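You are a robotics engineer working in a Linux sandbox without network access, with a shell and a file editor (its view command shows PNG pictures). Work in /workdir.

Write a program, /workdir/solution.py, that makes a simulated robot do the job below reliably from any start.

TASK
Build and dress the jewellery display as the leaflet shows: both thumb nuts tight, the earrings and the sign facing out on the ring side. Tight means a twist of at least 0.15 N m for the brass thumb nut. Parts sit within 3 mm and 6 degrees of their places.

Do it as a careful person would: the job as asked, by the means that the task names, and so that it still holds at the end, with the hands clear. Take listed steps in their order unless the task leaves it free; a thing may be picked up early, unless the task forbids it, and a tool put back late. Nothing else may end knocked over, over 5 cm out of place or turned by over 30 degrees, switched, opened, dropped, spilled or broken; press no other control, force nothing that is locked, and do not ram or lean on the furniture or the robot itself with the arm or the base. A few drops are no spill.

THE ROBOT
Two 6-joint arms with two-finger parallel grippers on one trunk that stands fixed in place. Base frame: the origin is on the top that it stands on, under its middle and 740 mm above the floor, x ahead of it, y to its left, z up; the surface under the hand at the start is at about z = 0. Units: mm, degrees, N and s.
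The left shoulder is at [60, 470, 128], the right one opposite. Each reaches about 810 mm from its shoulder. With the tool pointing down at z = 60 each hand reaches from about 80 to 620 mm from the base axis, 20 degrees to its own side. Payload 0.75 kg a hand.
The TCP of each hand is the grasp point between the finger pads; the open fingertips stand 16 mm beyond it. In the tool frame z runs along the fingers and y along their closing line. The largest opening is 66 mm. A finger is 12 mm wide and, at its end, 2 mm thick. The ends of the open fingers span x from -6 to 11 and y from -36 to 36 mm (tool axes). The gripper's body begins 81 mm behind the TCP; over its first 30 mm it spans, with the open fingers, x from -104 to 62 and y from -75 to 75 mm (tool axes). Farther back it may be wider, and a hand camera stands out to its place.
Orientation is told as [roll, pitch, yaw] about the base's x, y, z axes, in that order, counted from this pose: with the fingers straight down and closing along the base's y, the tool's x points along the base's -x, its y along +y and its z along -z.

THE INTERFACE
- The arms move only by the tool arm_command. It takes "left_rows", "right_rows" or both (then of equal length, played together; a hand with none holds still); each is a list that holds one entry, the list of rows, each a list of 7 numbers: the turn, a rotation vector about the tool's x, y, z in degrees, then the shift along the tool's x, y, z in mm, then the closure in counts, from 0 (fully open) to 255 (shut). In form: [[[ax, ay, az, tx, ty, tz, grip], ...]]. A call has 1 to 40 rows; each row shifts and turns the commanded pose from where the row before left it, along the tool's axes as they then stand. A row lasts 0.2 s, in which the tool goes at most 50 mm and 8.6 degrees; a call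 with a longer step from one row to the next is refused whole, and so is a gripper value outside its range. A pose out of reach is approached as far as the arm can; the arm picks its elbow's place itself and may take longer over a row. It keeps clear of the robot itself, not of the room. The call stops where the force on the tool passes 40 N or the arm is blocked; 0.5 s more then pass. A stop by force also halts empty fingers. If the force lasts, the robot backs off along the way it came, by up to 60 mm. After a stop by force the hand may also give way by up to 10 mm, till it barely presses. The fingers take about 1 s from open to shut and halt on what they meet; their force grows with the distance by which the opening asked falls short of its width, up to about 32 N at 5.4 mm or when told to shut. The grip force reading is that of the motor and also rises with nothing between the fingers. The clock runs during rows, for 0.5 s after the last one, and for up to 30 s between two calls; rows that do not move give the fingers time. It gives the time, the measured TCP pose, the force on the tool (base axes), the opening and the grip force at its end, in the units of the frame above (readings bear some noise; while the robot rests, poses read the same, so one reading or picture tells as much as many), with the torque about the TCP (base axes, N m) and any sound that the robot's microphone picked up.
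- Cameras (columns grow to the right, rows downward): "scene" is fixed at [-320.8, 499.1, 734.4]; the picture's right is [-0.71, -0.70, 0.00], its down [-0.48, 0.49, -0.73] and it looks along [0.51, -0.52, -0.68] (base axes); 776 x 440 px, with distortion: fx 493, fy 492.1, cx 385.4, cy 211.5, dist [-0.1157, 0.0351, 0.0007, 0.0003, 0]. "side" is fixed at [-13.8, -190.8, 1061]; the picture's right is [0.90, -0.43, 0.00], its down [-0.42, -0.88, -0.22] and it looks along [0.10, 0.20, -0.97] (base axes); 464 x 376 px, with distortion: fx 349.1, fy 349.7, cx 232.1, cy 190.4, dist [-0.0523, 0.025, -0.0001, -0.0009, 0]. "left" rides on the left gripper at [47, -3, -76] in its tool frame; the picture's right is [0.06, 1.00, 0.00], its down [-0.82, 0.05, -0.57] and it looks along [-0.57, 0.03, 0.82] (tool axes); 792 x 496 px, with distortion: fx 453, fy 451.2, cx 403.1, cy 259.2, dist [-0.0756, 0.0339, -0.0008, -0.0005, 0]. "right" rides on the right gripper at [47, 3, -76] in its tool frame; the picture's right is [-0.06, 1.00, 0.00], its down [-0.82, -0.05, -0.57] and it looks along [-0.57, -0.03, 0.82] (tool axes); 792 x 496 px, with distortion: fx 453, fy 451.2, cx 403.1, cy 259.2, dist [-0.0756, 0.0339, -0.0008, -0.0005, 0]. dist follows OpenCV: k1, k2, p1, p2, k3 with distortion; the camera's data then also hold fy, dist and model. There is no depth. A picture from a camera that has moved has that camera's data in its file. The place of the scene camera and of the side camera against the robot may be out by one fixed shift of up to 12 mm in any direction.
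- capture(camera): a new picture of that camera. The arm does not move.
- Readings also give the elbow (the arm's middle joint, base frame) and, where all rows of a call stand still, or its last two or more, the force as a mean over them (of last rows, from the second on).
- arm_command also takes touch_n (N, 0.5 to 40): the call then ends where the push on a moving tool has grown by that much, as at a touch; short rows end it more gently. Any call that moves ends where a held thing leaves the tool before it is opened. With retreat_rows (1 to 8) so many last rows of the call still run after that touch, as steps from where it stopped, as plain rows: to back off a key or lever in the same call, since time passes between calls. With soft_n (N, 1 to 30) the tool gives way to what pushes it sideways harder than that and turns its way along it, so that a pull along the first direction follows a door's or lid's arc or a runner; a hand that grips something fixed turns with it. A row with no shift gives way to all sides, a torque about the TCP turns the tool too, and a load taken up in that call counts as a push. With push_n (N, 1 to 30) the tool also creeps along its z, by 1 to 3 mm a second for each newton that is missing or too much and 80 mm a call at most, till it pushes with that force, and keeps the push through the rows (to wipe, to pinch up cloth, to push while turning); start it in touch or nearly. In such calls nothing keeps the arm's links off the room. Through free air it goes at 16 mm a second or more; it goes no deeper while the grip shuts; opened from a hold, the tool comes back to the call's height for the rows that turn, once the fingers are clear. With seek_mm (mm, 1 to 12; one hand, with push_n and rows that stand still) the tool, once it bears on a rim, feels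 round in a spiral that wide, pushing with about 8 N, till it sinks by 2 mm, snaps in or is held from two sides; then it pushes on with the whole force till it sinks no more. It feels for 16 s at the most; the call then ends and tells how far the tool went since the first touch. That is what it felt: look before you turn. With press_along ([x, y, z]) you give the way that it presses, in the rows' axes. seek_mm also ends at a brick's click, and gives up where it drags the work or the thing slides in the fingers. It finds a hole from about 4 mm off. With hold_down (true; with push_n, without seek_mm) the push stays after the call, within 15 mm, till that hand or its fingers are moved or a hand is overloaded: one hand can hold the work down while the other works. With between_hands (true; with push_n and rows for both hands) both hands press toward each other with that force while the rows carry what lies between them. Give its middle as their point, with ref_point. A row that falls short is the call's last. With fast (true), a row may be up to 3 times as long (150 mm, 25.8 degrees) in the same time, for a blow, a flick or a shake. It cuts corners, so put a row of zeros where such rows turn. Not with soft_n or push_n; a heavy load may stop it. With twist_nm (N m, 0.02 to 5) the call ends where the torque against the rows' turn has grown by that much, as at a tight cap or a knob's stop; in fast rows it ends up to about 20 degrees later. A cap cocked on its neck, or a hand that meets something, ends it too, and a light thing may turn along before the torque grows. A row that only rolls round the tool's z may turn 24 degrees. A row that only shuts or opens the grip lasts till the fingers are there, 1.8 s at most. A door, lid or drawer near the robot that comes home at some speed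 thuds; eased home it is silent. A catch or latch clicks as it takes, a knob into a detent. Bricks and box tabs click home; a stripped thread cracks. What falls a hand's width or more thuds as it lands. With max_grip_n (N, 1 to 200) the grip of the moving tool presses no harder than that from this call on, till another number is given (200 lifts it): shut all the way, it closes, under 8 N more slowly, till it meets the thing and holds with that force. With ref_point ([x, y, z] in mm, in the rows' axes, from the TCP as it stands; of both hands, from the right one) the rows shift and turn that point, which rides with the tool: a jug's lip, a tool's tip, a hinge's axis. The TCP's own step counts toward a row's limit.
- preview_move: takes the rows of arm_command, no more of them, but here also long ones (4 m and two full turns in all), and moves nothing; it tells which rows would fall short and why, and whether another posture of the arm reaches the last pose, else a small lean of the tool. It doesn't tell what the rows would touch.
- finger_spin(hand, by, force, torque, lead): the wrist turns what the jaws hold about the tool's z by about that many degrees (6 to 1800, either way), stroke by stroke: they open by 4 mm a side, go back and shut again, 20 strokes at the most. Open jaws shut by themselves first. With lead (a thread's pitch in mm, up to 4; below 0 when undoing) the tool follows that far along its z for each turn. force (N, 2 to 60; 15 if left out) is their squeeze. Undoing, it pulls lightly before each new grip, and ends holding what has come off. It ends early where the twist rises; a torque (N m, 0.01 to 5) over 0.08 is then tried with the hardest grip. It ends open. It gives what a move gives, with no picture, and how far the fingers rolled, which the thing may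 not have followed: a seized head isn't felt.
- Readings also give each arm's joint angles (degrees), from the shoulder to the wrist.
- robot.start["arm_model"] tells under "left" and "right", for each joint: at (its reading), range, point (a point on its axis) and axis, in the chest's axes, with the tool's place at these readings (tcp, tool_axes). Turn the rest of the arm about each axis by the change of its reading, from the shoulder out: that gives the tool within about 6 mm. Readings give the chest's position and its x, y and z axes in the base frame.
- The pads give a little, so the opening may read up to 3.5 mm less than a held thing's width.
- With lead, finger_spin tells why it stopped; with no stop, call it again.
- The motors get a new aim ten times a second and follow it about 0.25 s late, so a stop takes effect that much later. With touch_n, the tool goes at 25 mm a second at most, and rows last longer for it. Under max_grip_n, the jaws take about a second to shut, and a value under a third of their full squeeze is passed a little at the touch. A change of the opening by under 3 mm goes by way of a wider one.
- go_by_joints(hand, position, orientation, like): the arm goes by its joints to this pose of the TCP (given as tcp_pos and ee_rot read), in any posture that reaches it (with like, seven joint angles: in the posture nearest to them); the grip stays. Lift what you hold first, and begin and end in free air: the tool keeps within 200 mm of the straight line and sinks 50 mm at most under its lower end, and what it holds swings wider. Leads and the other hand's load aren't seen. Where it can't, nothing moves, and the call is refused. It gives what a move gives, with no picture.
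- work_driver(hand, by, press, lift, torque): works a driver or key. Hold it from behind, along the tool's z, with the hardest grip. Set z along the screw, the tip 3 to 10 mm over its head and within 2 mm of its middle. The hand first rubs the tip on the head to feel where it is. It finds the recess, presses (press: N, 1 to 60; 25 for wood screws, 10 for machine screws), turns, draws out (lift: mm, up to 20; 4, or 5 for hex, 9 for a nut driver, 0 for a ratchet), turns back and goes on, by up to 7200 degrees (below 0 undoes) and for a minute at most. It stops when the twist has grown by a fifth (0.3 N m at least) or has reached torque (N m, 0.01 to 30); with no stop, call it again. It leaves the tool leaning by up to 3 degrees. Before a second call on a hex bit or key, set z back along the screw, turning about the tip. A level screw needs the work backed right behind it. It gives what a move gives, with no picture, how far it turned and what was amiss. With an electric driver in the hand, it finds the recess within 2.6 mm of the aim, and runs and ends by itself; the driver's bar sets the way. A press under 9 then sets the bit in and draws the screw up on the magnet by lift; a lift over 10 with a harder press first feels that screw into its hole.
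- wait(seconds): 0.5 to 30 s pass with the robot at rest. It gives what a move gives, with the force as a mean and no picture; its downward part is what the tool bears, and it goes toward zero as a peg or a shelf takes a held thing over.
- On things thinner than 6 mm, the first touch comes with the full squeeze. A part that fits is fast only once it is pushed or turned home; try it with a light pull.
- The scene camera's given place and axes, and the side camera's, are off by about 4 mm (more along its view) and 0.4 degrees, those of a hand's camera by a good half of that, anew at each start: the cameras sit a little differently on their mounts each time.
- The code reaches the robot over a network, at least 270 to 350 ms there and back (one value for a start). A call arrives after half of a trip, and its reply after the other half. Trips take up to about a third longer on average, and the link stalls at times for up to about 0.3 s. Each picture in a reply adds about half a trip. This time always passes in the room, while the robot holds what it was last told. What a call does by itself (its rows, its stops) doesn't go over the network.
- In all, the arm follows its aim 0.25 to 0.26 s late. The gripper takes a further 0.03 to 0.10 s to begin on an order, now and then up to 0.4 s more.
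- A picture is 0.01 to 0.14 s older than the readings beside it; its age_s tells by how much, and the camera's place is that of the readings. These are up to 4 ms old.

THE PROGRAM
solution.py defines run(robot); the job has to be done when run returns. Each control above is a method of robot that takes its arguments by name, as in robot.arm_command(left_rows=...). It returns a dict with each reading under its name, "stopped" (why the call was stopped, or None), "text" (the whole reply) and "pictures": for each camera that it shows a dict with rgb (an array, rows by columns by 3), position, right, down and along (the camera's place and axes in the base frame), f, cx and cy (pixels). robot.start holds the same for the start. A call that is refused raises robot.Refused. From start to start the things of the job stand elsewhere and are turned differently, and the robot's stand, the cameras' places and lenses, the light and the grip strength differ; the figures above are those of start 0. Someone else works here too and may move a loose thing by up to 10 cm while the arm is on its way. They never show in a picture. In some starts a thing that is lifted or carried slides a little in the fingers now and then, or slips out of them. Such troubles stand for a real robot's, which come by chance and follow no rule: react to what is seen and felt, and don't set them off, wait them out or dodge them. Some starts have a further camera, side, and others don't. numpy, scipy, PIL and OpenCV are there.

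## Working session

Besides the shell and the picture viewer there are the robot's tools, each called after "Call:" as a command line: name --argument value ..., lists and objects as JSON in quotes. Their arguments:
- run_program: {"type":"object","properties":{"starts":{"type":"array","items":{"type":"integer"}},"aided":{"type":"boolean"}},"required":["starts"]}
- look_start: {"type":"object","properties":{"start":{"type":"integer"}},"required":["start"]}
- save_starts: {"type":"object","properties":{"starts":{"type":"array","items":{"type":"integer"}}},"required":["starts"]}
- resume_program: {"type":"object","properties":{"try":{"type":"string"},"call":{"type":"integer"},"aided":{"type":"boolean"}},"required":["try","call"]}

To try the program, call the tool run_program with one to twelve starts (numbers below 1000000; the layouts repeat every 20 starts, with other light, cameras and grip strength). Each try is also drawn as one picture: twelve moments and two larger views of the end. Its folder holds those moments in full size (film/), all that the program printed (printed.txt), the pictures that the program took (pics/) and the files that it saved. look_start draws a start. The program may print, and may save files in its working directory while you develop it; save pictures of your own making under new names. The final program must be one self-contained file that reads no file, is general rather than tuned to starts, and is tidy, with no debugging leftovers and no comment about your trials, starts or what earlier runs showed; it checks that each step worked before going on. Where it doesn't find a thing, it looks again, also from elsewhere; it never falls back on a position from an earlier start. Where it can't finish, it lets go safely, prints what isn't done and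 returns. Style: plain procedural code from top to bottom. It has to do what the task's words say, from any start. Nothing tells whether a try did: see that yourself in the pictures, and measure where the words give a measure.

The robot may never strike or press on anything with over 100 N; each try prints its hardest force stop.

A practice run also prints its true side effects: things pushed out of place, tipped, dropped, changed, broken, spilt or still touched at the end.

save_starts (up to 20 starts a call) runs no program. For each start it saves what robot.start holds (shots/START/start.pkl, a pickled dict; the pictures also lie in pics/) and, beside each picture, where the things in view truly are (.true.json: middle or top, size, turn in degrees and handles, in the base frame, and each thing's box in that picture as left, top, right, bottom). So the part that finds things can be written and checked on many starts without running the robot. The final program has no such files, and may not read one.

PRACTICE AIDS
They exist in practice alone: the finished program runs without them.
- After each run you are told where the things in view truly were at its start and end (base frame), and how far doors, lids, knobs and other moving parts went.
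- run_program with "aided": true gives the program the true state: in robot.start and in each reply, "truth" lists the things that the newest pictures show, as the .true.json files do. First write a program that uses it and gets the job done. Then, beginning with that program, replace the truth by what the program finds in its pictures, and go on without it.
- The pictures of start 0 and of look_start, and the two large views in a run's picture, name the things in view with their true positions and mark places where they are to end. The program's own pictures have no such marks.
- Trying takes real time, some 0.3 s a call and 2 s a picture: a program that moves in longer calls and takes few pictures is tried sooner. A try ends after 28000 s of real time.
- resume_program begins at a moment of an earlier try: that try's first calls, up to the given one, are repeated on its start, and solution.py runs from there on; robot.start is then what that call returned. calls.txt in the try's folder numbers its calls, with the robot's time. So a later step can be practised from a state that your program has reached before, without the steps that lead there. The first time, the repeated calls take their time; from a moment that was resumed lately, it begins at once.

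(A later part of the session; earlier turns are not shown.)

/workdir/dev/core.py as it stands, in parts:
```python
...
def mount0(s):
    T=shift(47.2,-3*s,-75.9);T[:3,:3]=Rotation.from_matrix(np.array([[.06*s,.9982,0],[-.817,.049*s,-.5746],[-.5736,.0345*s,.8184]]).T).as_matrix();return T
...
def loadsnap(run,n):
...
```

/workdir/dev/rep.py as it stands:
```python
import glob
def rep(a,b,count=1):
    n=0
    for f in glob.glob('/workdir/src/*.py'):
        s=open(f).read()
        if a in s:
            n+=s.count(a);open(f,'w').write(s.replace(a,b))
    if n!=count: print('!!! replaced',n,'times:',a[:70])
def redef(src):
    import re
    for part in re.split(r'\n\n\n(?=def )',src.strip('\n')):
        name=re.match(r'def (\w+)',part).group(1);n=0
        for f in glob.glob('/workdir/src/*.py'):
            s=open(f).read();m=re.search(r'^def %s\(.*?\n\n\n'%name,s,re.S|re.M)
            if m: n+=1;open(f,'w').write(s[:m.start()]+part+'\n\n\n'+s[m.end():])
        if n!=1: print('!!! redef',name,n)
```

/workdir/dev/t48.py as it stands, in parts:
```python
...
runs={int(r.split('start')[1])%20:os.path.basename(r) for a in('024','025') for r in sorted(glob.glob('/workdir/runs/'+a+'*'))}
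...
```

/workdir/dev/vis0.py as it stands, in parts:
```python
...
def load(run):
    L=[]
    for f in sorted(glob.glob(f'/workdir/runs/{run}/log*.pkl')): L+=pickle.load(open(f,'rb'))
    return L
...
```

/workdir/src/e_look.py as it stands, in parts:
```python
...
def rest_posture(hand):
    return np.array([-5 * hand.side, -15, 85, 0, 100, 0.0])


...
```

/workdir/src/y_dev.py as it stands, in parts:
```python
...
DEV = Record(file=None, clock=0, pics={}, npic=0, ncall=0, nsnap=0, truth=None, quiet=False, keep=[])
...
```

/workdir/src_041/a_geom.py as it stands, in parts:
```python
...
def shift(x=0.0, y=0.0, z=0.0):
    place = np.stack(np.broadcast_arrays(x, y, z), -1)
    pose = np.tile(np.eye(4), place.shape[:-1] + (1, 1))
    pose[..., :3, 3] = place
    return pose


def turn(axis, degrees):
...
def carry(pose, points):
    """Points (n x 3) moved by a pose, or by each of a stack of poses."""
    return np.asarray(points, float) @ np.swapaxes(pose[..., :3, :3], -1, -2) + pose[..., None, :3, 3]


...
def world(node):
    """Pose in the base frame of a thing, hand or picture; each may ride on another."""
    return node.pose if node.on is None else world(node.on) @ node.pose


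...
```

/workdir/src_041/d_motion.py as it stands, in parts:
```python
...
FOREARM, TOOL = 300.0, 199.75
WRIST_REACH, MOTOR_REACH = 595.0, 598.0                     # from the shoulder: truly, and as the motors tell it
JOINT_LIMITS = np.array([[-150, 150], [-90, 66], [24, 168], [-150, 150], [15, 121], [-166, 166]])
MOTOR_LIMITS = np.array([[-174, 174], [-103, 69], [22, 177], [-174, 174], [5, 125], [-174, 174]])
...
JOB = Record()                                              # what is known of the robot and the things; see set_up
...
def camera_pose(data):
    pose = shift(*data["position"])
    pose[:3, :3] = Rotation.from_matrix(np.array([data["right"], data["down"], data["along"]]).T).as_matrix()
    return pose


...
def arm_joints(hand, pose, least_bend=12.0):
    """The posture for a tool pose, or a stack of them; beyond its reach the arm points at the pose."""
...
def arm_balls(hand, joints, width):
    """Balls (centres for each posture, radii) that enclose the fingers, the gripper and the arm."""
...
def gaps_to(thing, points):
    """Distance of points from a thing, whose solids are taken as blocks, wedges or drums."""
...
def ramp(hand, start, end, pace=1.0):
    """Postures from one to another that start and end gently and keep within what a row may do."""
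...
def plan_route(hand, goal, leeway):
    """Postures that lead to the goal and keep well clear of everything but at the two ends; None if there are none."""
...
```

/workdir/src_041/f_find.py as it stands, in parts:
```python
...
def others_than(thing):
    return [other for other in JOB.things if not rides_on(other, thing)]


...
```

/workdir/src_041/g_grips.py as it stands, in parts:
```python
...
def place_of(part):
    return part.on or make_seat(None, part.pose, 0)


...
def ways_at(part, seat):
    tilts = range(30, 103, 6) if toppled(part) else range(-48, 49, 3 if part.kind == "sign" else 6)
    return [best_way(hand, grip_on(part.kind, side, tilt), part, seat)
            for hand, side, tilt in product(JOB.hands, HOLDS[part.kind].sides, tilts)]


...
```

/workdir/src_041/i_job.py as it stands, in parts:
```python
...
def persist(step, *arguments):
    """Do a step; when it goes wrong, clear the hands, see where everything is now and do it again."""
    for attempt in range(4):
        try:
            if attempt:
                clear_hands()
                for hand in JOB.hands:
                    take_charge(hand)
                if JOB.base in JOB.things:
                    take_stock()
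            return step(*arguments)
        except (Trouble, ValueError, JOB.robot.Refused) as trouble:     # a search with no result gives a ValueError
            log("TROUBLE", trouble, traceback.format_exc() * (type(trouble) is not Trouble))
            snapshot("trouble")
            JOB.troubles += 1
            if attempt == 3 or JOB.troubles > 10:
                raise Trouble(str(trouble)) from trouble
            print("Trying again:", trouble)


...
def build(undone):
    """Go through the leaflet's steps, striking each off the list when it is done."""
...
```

View /workdir/v/a.png

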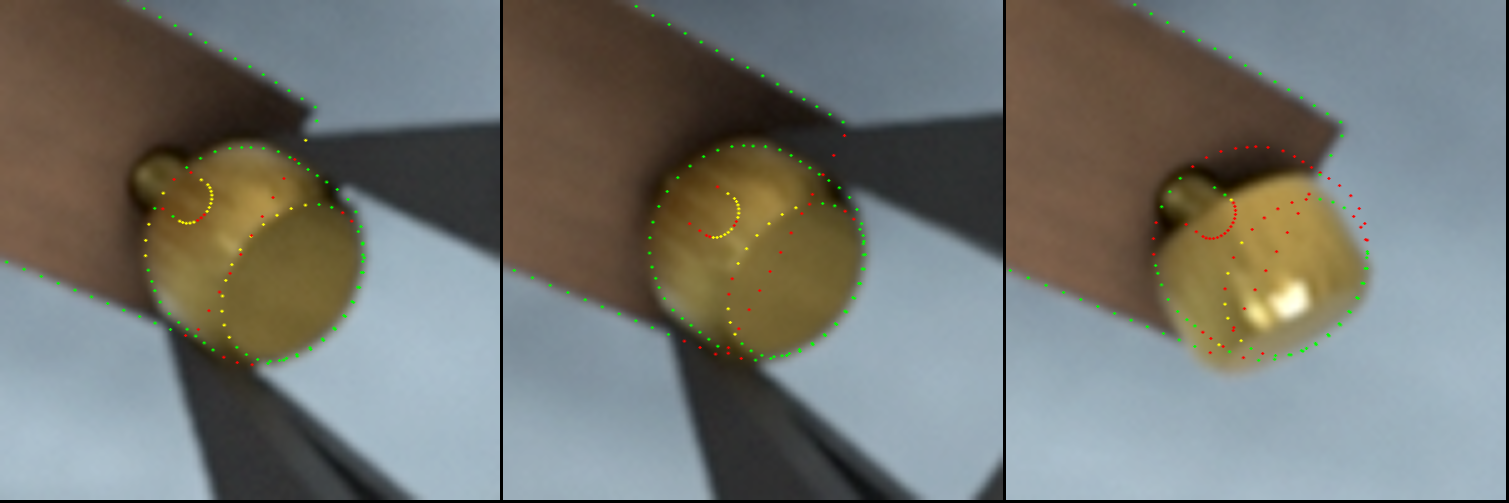

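```bash
cd /workdir; cat > dev/t66.py <<'E'
exec(open('/workdir/dev/core.py').read())
for run,c0 in ('041_start3010',157),('041_start3002',590):
    run='/workdir/runs/'+run
    A=[l.split() for l in open(run+'/calls.txt')];C=[l for l in A if 'capture' in l]
    F=sorted(glob.glob(run+'/pics/*.png'),key=lambda f:int(os.path.basename(f).split('_')[0]));F=dict(zip([c[0] for c in C],F[len(F)-len(C):]))
    last=0
    for i,c in enumerate(A):
        dt=float(c[1])-last;last=float(c[1])
        if int(c[0])<c0: continue
        if c[0] in F:
            if i+2<len(A) and A[i+2][0] in F and A[i-2][0] in F: continue
            f=F[c[0]];s=1 if 'left' in f else -1;h=Record(shoulder=np.array([60,470*s,128.]))
            T=camera_pose(json.load(open(f[:-4]+'.json')))@inv(mount0(s));print('\n',c[0],c[1],os.path.basename(f),T[:3,3].round(),arm_joints(h,T).round(),end=' ')
        elif not (A[i-1][0] in F and i+1<len(A) and A[i+1][0] in F): print('%s:%s%.1f'%(c[0],c[3][0],dt),end=' ')
    print()
E
python dev/t66.py; grep -h "NOTE" runs/0[1-4]*/log.txt | grep -i "reach" | cut -c1-420 | tail -8; grep -l "out of reach" runs/0[2-4]*/log.txt runs/0[2-4]*/printed.txt
```

```text
157:a2.2 158:a2.7 
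 159 428.3 192_right.png [ 276. -338.  229.] [ 31.  -7. 100.   0. 107.  26.] 
 175 459.4 210_right.png [156. -79. 236.] [  86.    6.   83.  -21.   89. -122.] 176:a8.2 177:a6.0 178:a1.9 179:a4.6 180:a6.8 181:a1.8 182:a3.5 183:a10.5 184:a6.0 185:a1.0 186:a1.0 
590:a1.2 591:a1.3 592:a1.3 593:a1.3 594:a1.2 595:a1.3 596:a1.4 597:a2.3 598:a10.7 
 599 1316.0 654_right.png [ 126. -231.  139.] [ 93.   2. 115. -23.  97.  54.] 
 601 1324.8 656_right.png [ 217. -315.  102.] [ 15. -39. 158.  47.  47.  91.] 602:a2.7 603:a1.3 604:a1.4 605:a5.6 606:a1.7 607:g1.4 608:g1.4 609:a2.8 610:a3.1 
 611 1346.5 667_left.png [307. 187. 274.] [-32.  16.  70. -37. 116. -37.] 
 623 1374.7 679_left.png [242. 190. 296.] [-72.  -4.  86.  27. 101. 100.] 624:a7.0 625:a2.8 
 626 1384.8 682_right.png [ 427. -351.  257.] [ 10.  17.  65.  17. 115.  28.] 
 646 1426.8 703_right.png [-152. -149.  238.] [ 146.   10.   90.  -49.   98. -113.] 647:a16.0 648:a7.0 649:a5.5 650:a1.0 651:g1.5 652:g1.3 653:a2.7 654:a2.9 
 655 1465.0 712_left.png [310. 288. 282.] [-19.   3.  83. -30. 117.  -7.] 
 671 1500.9 729_left.png [401. 238. 307.] [-50.  17.  60.  38. 112. 114.] 672:a5.7 673:a3.5 
 674 1510.5 732_right.png [ 195. -152.  285.] [ 48.   6.  80.  36. 112.  38.] 
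 690 1541.6 748_right.png [ -70. -142.  253.] [ 139.    1.  102.  -55.   95. -104.] 691:a17.4 692:a6.4 
 693 1565.8 752_right.png [ 214. -315.  103.] [ 16. -40. 158.  47.  47.  93.] 694:a2.7 695:a1.2 696:a1.0 697:a5.6 698:a1.5 699:g1.4 700:g1.4 701:a2.8 702:a2.7 
 703 1586.5 762_left.png [276. 316. 239.] [-27.  -5.  97. -13. 109. -23.] 
 715 1611.3 774_left.png [-39. 173. 289.] [-139.  -12.  107.   52.   95.  103.] 716:a10.2 717:a6.1 
 718 1627.9 777_left.png [ 85.   9. 302.] [-76.  27.  41. -30. 114. -87.] 
 720 1633.2 779_left.png [383. 339. 293.] [  -4.  -11.   96.  -34.   85. -120.] 721:a5.9 722:a3.0 
 723 1642.4 782_right.png [ 229. -371.  250.] [ 21. -18. 108.  10. 111. -10.] 
 739 1685.9 799_right.png [-73. -58. 278.] [ 129.   -3.  101.  -57.   67. -128.] 740:a15.8 741:a7.6 
 742 1709.7 802_right.png [ 211. -314.  103.] [ 16. -40. 158.  47.  47.  92.] 743:a2.7 744:a1.2 745:a1.0 746:a5.6 747:a1.4 
 315.8 c110 p50 NOTE arm_command right right hand out of reach, approached as far as the arm can: row 12 (row 12: the arm can't take that pose from this posture; short by 26.0 mm and 4.0 degrees)
 164.1 c60 p26 NOTE arm_command right right hand out of reach, approached as far as the arm can: row 5 (row 5: the arm can't take that pose from this posture; short by 14.0 mm and 2.0 degrees)
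 260.4 c92 p38 NOTE arm_command right right hand out of reach, approached as far as the arm can: row 5 (row 5: the arm would meet the other arm; short by 6.0 mm and 4.0 degrees)
 562.9 c240 p92 NOTE arm_command left left hand out of reach, approached as far as the arm can: row 1 (row 1: the arm would meet the other arm; short by 6.0 mm and 1.0 degrees)
 350.0 c129 p50 NOTE arm_command left left hand out of reach, approached as far as the arm can: row 1 (row 1: the arm is stretched; short by 8.0 mm and 1.0 degrees)
 530.0 c208 p81 NOTE arm_command left left hand out of reach, approached as far as the arm can: row 1 (row 1: the arm is stretched; short by 9.0 mm and 1.0 degrees)
 726.0 c285 p110 NOTE arm_command left left hand out of reach, approached as far as the arm can: row 1 (row 1: the arm is stretched; short by 8.0 mm and 1.0 degrees)
 901.9 c359 p138 NOTE arm_command left left hand out of reach, approached as far as the arm can: row 1 (row 1: the arm is stretched; short by 9.0 mm and 1.0 degrees)
runs/022_start29/log.txt
runs/023_start28/log.txt
runs/025_start1011/log.txt
runs/022_start29/printed.txt
runs/025_start1011/printed.txt
runs/041_start3002/printed.txt
runs/041_start3010/printed.txt
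```

```bash
cd /workdir; ls runs/041_start3010/film runs/041_start3010/pics | tr '\n' ' ' | cut -c1-600; grep -A12 "PLAN turq" runs/042_start3002/log.txt | cut -c1-200; cat > solution.py <<'E'
def run(robot):
    print(robot.start["text"])
E
```

```text
runs/041_start3010/film: 00_0s.png 01_23s.png 02_44s.png 03_64s.png 04_91s.png 05_131s.png 06_160s.png 07_237s.png 08_281s.png 09_345s.png 10_436s.png 11_511s.png  runs/041_start3010/pics: 000_left.json 000_left.png 000_right.json 000_right.png 000_scene.json 000_scene.png 000_side.json 000_side.png 006_left.json 006_left.png 009_left.json 009_left.png 011_left.json 011_left.png 017_left.json 017_left.png 021_left.json 021_left.png 025_left.json 025_left.png 028_left.json 028_left.png 031_left.json 031_left.png 035_right.json 035_right.png 038_right.json 038_right.png 040_right.json 040_right.
1285.3 c602 p180 PLAN turquoise right 24.18 15.34 48.00 
1285.3 c602 p180 route 3 112 [ 0.07 14.48  1.39] [53.86 22.92]
1294.2 c604 p181 measure [-1.14 -0.08 -1.  ] | rack 0.89/0.26
1294.2 c604 p181 SNAP 112 measure 245
1297.3 c605 p181 settle 0.93 [-0.07  0.14  0.08  0.28 -0.2  -0.57] [ 0.05 -0.1  -0.05 -0.2   0.14  0.4 ]
1299.1 c607 p182 measure [-0.7  -0.01 -0.63] | rack 0.88/0.28
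1299.1 c607 p182 SNAP 113 measure 245
1299.1 c607 p182 at grip [ 0.65 -0.9   1.3   0.14  0.07 -0.06]
1302.2 c608 p182 settle 1.23 [-0.05  0.2  -0.28 -0.29  0.41 -0.15] [ 0.08 -0.24  0.14  0.01 -0.15  0.51]
1304.7 c609 p182 settle 0.69 [ 0.05 -0.08 -0.06 -0.2   0.11  0.7 ] [ 0.06 -0.21  0.16  0.08 -0.19  0.26]
1304.7 c610 p183 measure [-0.56 -0.02 -0.55] | rack 0.87/0.28
1304.7 c610 p183 SNAP 114 measure 245
1304.7 c610 p183 at grip [ 0.1  -0.05 -0.39 -0.13  0.06  0.44]
```

Call:
resume_program --try "041_start3010" --call 176

```text
start 3010: the program ran to its end; ended at 468 s after 0 calls; force stops 0; side effects: none; picture: runs/043_start3010/film.png
truly, at the start (base frame, mm): display base middle [439.0, -47.0, 13.0], turned -93.0 degrees; square post middle [447.0, 184.0, 60.0], turned -77.0 degrees; square post middle [363.0, -223.0, 60.0], turned -54.0 degrees; slotted shelf middle [160.0, -140.0, 8.0], turned -109.0 degrees; ring cone middle [210.0, 195.0, 27.0], turned -133.0 degrees; jade ring middle [261.0, 163.0, 5.0], turned -54.0 degrees; ring cone middle [341.0, 256.0, 27.0], turned 3.0 degrees; amber ring middle [395.0, 203.0, 5.0], turned 31.0 degrees; ring cone middle [334.0, 106.0, 27.0], turned -107.0 degrees; amethyst ring middle [218.0, 84.0, 5.0], turned -179.0 degrees; turquoise earring card middle [319.0, -455.0, 41.0], turned -76.0 degrees; carnelian earring card middle [366.0, -355.0, 41.0], turned -76.0 degrees; lapis earring card middle [298.0, -373.0, 41.0], turned -76.0 degrees; small sign middle [387.0, -438.0, 31.0], turned -76.0 degrees; brass thumb nut middle [438.0, 331.0, 8.0], turned 153.0 degrees; brass thumb nut middle [300.0, -248.0, 8.0], turned -87.0 degrees
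truly, at the end (base frame, mm): display base middle [439.0, -47.0, 13.0], turned -93.0 degrees; square post middle [447.0, 184.0, 60.0], turned -77.0 degrees; square post middle [363.0, -223.0, 60.0], turned -54.0 degrees; slotted shelf middle [160.0, -140.0, 8.0], turned -109.0 degrees; ring cone middle [210.0, 195.0, 27.0], turned -133.0 degrees; jade ring middle [261.0, 163.0, 5.0], turned -54.0 degrees; ring cone middle [341.0, 256.0, 27.0], turned 3.0 degrees; amber ring middle [395.0, 203.0, 5.0], turned 31.0 degrees; ring cone middle [334.0, 106.0, 27.0], turned -107.0 degrees; amethyst ring middle [218.0, 84.0, 5.0], turned -179.0 degrees; turquoise earring card middle [319.0, -455.0, 41.0], turned -76.0 degrees; carnelian earring card middle [366.0, -355.0, 41.0], turned -76.0 degrees; lapis earring card middle [298.0, -373.0, 41.0], turned -76.0 degrees; small sign middle [387.0, -438.0, 31.0], turned -76.0 degrees; brass thumb nut middle [438.0, 331.0, 8.0], turned 153.0 degrees; brass thumb nut middle [300.0, -248.0, 8.0], turned -87.0 degrees
clock: 467.6
left_tcp_pos: [349.7, 447.3, 340.2]
left_ee_rot: [-0.8, -9.0, -2.8]
left_wrist_force: [0.1, -0.4, 1.4]
left_wrist_torque: [0.0, 0.02, -0.03]
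left_width: 65.8
left_gripper_force: 0.1
left_joint angles: [4.1, -15.3, 0.0, 85.0, 0.6, 101.4, 1.4]
left_elbow: [37.8, 470.1, 431.1]
right_tcp_pos: [-198.3, 25.9, 365.9]
right_ee_rot: [14.6, 43.8, -77.9]
right_wrist_force: [8.9, -12.3, -8.5]
right_wrist_torque: [0.01, 0.03, 0.19]
right_width: 66.0
right_gripper_force: 0.1
right_joint angles: [128.3, 25.3, 0.0, 38.8, -31.8, 82.3, -153.4]
right_elbow: [-51.5, -323.8, 376.2]
right hand out of reach, approached as far as the arm can: row 27 (row 27: the arm would meet the robot's body; short by 11.0 mm and 2.0 degrees)
right joints allow a turn about the tool's z of: [130.0, 0.0]
chest position: [0.0, 0.1, 128.0]
chest axes: [[1.0, 0.0, 0.0], [0.0, 1.0, 0.0], [0.0, 0.0, 1.0]]
```

```bash
cd /workdir; cat > dev/t67.py <<'E'
exec(open('/workdir/dev/core.py').read())
R=[];N=[]
for run in sorted(glob.glob('runs/0[34]*')+glob.glob('runs/02[4-9]*')):
    for f in glob.glob(run+'/pics/*t.json'):
        s=1 if 'left' in f else -1;h=Record(shoulder=np.array([60,470*s,128.]))
        T=camera_pose(json.load(open(f)))@inv(mount0(s));q=arm_joints(h,T);w=T[:3,3]-TOOL*T[:3,2]
        seg=np.linspace(w,T[:3,3],9)
        R.append([norm((w-h.shoulder)[:2]),norm(w-h.shoulder),norm(seg[:6,:2],axis=1).min(),norm(seg[:,:2],axis=1).min(),*T[:3,3],*q]);N.append(run[5:]+' '+os.path.basename(f))
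R=np.array(R);np.set_printoptions(precision=0);print(len(R))
for c in 1,2:
    seen=set()
    for k in np.argsort(R[:,c]):
        if N[k].split()[0] not in seen: seen.add(N[k].split()[0]);print(N[k],R[k])
        if len(seen)>11: break
    print()
loadsnap('042_start3010',1);h=JOB.hands[1];DEV.quiet=True
a,b=np.array([86,6,83,-21,89,-122.]),np.array([128.3,25.3,38.8,-31.8,82.3,-153.4])
h.joints=a;JOB.hands[0].joints=rest_posture(JOB.hands[0])
for k in range(3):
    r=plan_route(h,b,10);P=np.vstack([ramp(h,x,y) for x,y in zip([a]+r,r)]);c,rad=arm_balls(h,P,66)
    print(len(P),(norm(c[...,:2],axis=-1)-rad-30).min(1))
E
python dev/t67.py
```

```text
19047
037_start2000 815_right.json [ 116.  149.  388.  343.  172. -297.   76.   18.  -34.  163.   56.   51. -107.]
040_start2040 797_right.json [ 116.  150.  389.  344.  172. -297.   77.   18.  -34.  163.   56.   51. -107.]
037_start2002 733_right.json [ 128.  151.  388.  354.  218. -279.   69.   25.  -26.  162.   76.   34. -113.]
042_start3002 662_right.json [ 130.  152.  389.  356.  221. -279.   68.   24.  -26.  162.   76.   34. -114.]
041_start3002 802_right.json [ 116.  172.  410.  378.  211. -314.  103.   16.  -40.  158.   47.   47.   92.]
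039_start2008 729_right.json [ 113.  176.  421.  377.  200. -320.  134.   -0.  -43.  157.   55.   67.   -7.]
039_start2014 731_right.json [ 158.  189.  378.  337.  150. -302.   65.   27.  -25.  155.   41.   58.   61.]
038_start2014 693_right.json [ 158.  190.  379.  337.  150. -302.   67.   26.  -25.  155.   41.   59.   63.]
025_start1014 762_right.json [ 160.  192.  376.  336.  151. -300.   66.   28.  -25.  154.   40.   58.   64.]
037_start2004 674_right.json [ 161.  205.  472.  449.  239. -380.   74.    3.  -28.  152.   31.   54.   91.]
024_start1004 667_right.json [ 162.  208.  466.  443.  240. -372.   78.    5.  -28.  151.   30.   53.  -86.]
041_start3004 701_right.json [ 163.  208.  467.  444.  241. -372.   78.    5.  -28.  151.   31.   53.  -87.]

037_start2002 898_right.json [ 468.  505.   78.   78.  239.   32.  204.   88.   24.   78.  -57.   72. -150.]
038_start2014 356_right.json [496. 530.  81.  81. 171. 139. 180.  88.  29.  69. -38.  48. 135.]
039_start2014 356_right.json [496. 530.  82.  82. 171. 139. 180.  88.  30.  69. -37.  47. 134.]
024_start1000 1020_left.json [455. 548.  85.  85. 185. -45. 272. -87.  20.  62.  30.  78. -99.]
041_start3005 807_left.json [468. 520.  87.  87. 261.  21. 260. -87.  22.  73.  61.  90.  17.]
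025_start1018 126_right.json [456. 468.  87.  87. 221.  69. 115.  87.  27.  90. -63.  47. 123.]
024_start1002 770_left.json [ 415.  490.   88.   88.  182.    7.  231.  -89.   11.   83.   36.   72. -100.]
025_start1014 365_right.json [471. 500.  89.  89. 175. 120. 161.  86.  25.  80. -39.  39. 122.]
037_start2006 095_left.json [446. 560.  90.  90. 150. -33. 286. -87.  19.  56.  18.  86. 156.]
025_start1016 759_left.json [ 441.  516.   90.   90.  201.  -21.  241.  -87.   16.   75.   36.   73. -110.]
037_start2005 836_left.json [ 485.  545.   92.   92.  223.  -46.  229.  -86.   26.   63.   41.   79. -106.]
037_start2004 416_left.json [484. 548.  92.  92. 271.   5. 299. -86.  26.  62.  65.  93.  43.]

25 [ 40.  39.  43.  48.  51.  56.  60.  62.  61.  58.  53.  41.  46.  66.  93. 108. 114. 106.  93.  79.  75.  80.  88.  95.  99.]
32 [41. 41. 41. 43. 45. 49. 53. 55. 50. 43. 40. 44. 53. 63. 69. 77. 83. 76. 64. 57. 57. 45. 45. 57. 68. 72. 72. 75. 84. 90. 96. 99.]
32 [ 52.  75. 103. 131. 158. 185. 203. 212. 202. 184. 158. 136. 109.  83.  62.  50.  46.  44.  49.  70.  80.  92.  99.  92.  82.  74.  69.  70.  78.  86.  94.  99.]
```

```bash
cd /workdir; ls -d runs/0{19,2,3,4}* | wc -l; grep -H -E "Trying again|Giving up" runs/0{19,2,3,4}*/printed.txt | sed 's/runs\///; s/\/printed.txt:/ /; s/Trying again: //' | awk '{k=$1; $1=""; a[k]=a[k] " |" $0} END{for(k in a) print k, a[k]}' | sort | cut -c1-200; cat dev/t54.py; cat dev/t48.py | head -70
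```

```text
132
019_start20  | the lapis isn't where it was expected
019_start23  | the shelf isn't where it was expected
019_start26  | the nut isn't where it was expected
019_start27  | the shelf isn't where it was expected
019_start29  | the amber isn't where it was expected
019_start35  | the jade isn't where it was expected
021_start37  | the shelf isn't where it was expected
021_start45  | not found: nut | not found: nut | not found: nut | Giving up: not found: nut
021_start53  | the amethyst isn't where it was expected
021_start56  | the jade isn't where it was expected
022_start21  | the cone has slipped out of the fingers
022_start22  | the post has slipped out of the fingers | the post doesn't go into its place | Giving up: the post doesn't go into its place
022_start23  | the jade has slipped out of the fingers | not found: jade | Giving up: not found: jade
022_start24  | the nut has slipped out of the fingers
022_start26  | the nut has slipped out of the fingers | not found: nut | Giving up: not found: nut
022_start27  | the shelf has slipped out of the fingers
022_start28  | the shelf has slipped out of the fingers | the turquoise isn't where it was expected
022_start29  | out of reach
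022_start30  | injected
022_start34  | injected
022_start35  | the jade has slipped out of the fingers
023_start22  | the post has slipped out of the fingers
023_start23  | the jade has slipped out of the fingers
023_start26  | the nut has slipped out of the fingers
023_start28  | the shelf has slipped out of the fingers | slipped | Giving up: not found: turquoise
024_start1000  | the fingers didn't close on the amethyst as they should | the turquoise doesn't sit right
024_start1003  | the cone isn't where it was expected
024_start1005  | the nut isn't where it was expected
024_start1010  | the nut isn't where it was expected | the nut isn't where it was expected | the nut isn't where it was expected | Giving up: the nut isn't where it was expected
024_start45  | the nut isn't where it was expected
025_start1011  | out of reach | out of reach | out of reach | Giving up: out of reach
025_start1013  | the nut isn't where it was expected
025_start1015  | the amethyst isn't where it was expected
025_start1018  | the nut has slipped out of the fingers
025_start1030  | the shelf isn't where it was expected
037_start2007  | the amber isn't where it was expected
037_start2008  | no hand can bring the nut to its place
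037_start2009  | the shelf isn't where it was expected
038_start2015  | the shelf has slipped out of the fingers
038_start2016  | the jade isn't where it was expected
039_start2020  | the nut has slipped out of the fingers
039_start2037  | the cone isn't in its place
040_start2039  | the shelf isn't where it was expected
040_start2049  | the amber isn't where it was expected
040_start2052  | the nut isn't where it was expected
041_start3000  | the shelf isn't where it was expected | no hand can bring the shelf to its place | no hand can bring the shelf to its place | Giving up: no hand can bring the shelf to its place
041_start3002  | out of reach | no clear way for the right arm | out of reach | Giving up: out of reach
041_start3006  | the nut doesn't sit right | the nut isn't in its place | the nut isn't where it was expected | Giving up: the nut isn't where it was expected
041_start3010  | not found: nut | out of reach | out of reach | Giving up: out of reach
042_start3010  | the amber doesn't sit right | the amber isn't where it was expected | the amber isn't where it was expected | Giving up: not found: nut
# offline: plan the whole build on fully random layouts
import t48
from t48 import *
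POOL={}
for n in range(20):
    for t in true_things(truths(n)):
        k='small' if t.kind in('cone',*RINGS) else t.kind+('L' if t.pose[1,3]>0 else 'R') if t.kind=='post' else t.kind
        POOL.setdefault(k,[]).append(t.pose)
def layout(n):
    loadsnap(runs[n%20],1);rnd=np.random.default_rng(n);U=rnd.uniform
    for h in JOB.hands: h.stand=rnd.normal(0,[6,4,2]);h.offsets=rnd.normal(0,[1,.5,.5,3.5,3.5,3.5])
    free=[t for t in JOB.things if t.on is None and t.kind in('base','rack',*HOLDS)]
    placed=[t for t in JOB.things if t.on is None and t not in free]
    free.sort(key=lambda t:-t.shape.radius-100*(t.kind=='rack')-200*(t.kind=='base'))
    for t in free:
        old=t.pose;d=heading(old)-heading(world(named('sign')))
        for k in range(3000):
            if t.kind=='base': t.pose=shift(min(440,max(285,JOB.leaflet.pose[0,3]-U(95,175))),U(-60,60))@turn(Z,(90 if n%5==0 else -90)+rnd.normal(0,8))
            elif t.kind=='rack': t.pose=shift(U(200,450),U(-405,-255))@turn(Z,d+U(-115,-55))
            else:
                P=POOL['small' if t.kind in('cone',*RINGS) else t.kind+('L' if old[1,3]>0 else 'R') if t.kind=='post' else t.kind];p=P[rnd.integers(len(P))]
                t.pose=shift(*(p[:2,3]+rnd.normal(0,25+k/10,2)))@turn(Z,heading(p)+rnd.normal(0,10))
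            P=carry(t.pose,t.shape.points[t.shape.points[:,2]<30])
            if min(min(gaps_to(o,P).min(),gaps_to(t,carry(o.pose,o.shape.points)).min()) for o in placed)>19 and 80<t.pose[0,3]<JOB.leaflet.pose[0,3]+35 and abs(t.pose[1,3])<460: break
        placed.append(t)
t48.layout=layout
if __name__=='__main__':
    for s in Pool(int(sys.argv[2])).imap(one,eval(sys.argv[1])): print(s,flush=True)
# offline: plan the whole build on synthetic layouts
from core import *
from multiprocessing import Pool
DEV.quiet=True
import core,re
runs={int(r.split('start')[1])%20:os.path.basename(r) for a in('024','025') for r in sorted(glob.glob('/workdir/runs/'+a+'*'))}
def layout(n):
    loadsnap(runs[n%20],1);base=JOB.base;rnd=np.random.default_rng(n);U=rnd.uniform
    for h in JOB.hands: h.stand=rnd.normal(0,[6,4,2]);h.offsets=rnd.normal(0,[1,.5,.5,3.5,3.5,3.5])
    free=[t for t in JOB.things if t.on is None and t.kind in('base','rack',*HOLDS)]
    placed=[t for t in JOB.things if t.on is None and t not in free]
    free.sort(key=lambda t:-t.shape.radius-100*(t.kind=='rack')-200*(t.kind=='base'))
    for t in free:
        old=t.pose
        for k in range(3000):
            if t.kind=='base': t.pose=shift(U(290,440),U(-60,60))@turn(Z,(90 if n%3==0 else -90)+rnd.normal(0,8))
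            elif t.kind=='rack': t.pose=shift(U(200,450),U(-405,-255))@turn(Z,heading(old)-heading(world(named('sign')))+U(-115,-55))
            else: t.pose=shift(*rnd.normal(0,15+k/10,2))@old@turn(Z,rnd.normal(0,10))
            P=carry(t.pose,t.shape.points[t.shape.points[:,2]<30])
            if min(min(gaps_to(o,P).min(),gaps_to(t,carry(o.pose,o.shape.points)).min()) for o in placed)>(15 if t.kind=='base' else 24) and 80<t.pose[0,3]<580 and abs(t.pose[1,3])<460: break
        placed.append(t)
def one(n):
    layout(n);base=JOB.base;out=[];desc='%d base %s rack %s: '%(n,np.r_[base.pose[:2,3],heading(base.pose)].round(),np.r_[world(named('sign'))[:2,3],heading(world(named('sign')))].round())
    def move_part(part,moves):
        out.append('%s %s%.0f%s'%(part.kind[:4],moves[0][0].hand.name[0],cost_of(moves),'R'*(len(moves)>1)))
        seat=moves[-1][1].seat;part.on,part.pose=(seat,np.eye(4)) if seat.on else (None,seat.pose)
    def draw_near(post):
        h=nearest_hand(post);out.append('slant %.0f'%(180-lean(within_reach(h,world(post)@shift(z=NUT_START)@grip_on('nut')))))
    def straighten(cards):
        for c in cards: out.append('up %.0f'%easiest_way(c).cost)
    nop=lambda *a:None
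    JOB.things=[t for t in JOB.things if t.kind not in('base','leaflet')]
    vars(core).update(name_cards=nop,move_part=move_part,draw_near=draw_near,straighten=straighten,take_charge=nop,find_leaflet=nop,first_pictures=nop,calibrate=nop,take_stock=nop,tighten=nop,persist=lambda f,*a:f(*a))
    class U:
        remove=nop
    try: core.build(U())
    except Trouble as e: out.append('!!! '+str(e))
    return desc+', '.join(o for o in out if '!!!' in o or (float(re.sub(r'\D','',o) or 0)>(5 if 'slant' in o else 65)))
if __name__=='__main__':
    for s in Pool(int(sys.argv[2])).imap(one,eval(sys.argv[1])): print(s,flush=True)
```

```bash
cd /workdir; python - <<'E'
exec(open('/workdir/dev/rep.py').read())
rep("[24, 168], [-150, 150], [15, 121]","[24, 159], [-150, 150], [15, 121]")
E
cat > dev/t68.py <<'E'
# offline: is there still a grip after a part has been moved by someone else?
import t48,core
from t48 import *
def one(n):
    loadsnap(runs[n],1);rnd=np.random.default_rng(n);out=[]
    def move_part(part,moves):
        if part.on is None:
            old=part.pose;k=0
            for _ in range(300):
                a=rnd.uniform(0,6.28);part.pose=shift(*rnd.uniform(45,100)*np.array([np.cos(a),np.sin(a)]))@old@turn(Z,rnd.normal(0,5))
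                P=carry(part.pose,part.shape.points[part.shape.points[:,2]<30])
                if min(min(gaps_to(o,P).min(),gaps_to(part,carry(world(o),o.shape.points)).min()) for o in others_than(part))<5 or norm(part.pose[:2,3])>620 or abs(part.pose[1,3])>480 or part.pose[0,3]<0: continue
                c=min(w.cost for w in ways_at(part,place_of(part)));out.append((part.kind,c==np.inf,n,*part.pose[:2,3].round()));k+=1
                if k==(12 if part.kind=='shelf' else 4): break
            part.pose=old
        seat=moves[-1][1].seat;part.on,part.pose=(seat,np.eye(4)) if seat.on else (None,seat.pose)
    nop=lambda *a:None
    JOB.things=[t for t in JOB.things if t.kind not in('base','leaflet')]
    vars(core).update(name_cards=nop,move_part=move_part,draw_near=nop,straighten=nop,take_charge=nop,find_leaflet=nop,first_pictures=nop,calibrate=nop,take_stock=nop,tighten=nop,persist=lambda f,*a:f(*a))
    class U: remove=nop
    try: core.build(U())
    except Trouble as e: print(n,e)
    return out
if __name__=='__main__':
    R=sum(Pool(2).map(one,range(20)),[])
    for k in sorted({r[0] for r in R}): print(k,sum(r[1] for r in R if r[0]==k),sum(r[0]==k for r in R),[tuple(map(int,r[2:])) for r in R if r[0]==k and r[1]][:14])
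E
cd dev; time OMP_NUM_THREADS=1 python t68.py; cd ..; grep -h -B3 "TROUBLE.*expected" runs/0[2-4]*/log.txt | grep MOVED | wc -l
```

```text
amber 0 80 []
amethyst 0 80 []
cone 0 240 []
jade 0 80 []
nut 1 172 [(9, 530, 134)]
post 0 160 []
shelf 10 240 [(0, 206, -61), (2, 186, -46), (2, 90, -35), (6, 327, 24), (6, 323, 21), (12, 79, 34), (12, 73, 45), (14, 96, -22), (14, 203, -72), (19, 116, 25)]
10
real	7m36.247s
user	13m49.370s
sys	0m0.548s
```

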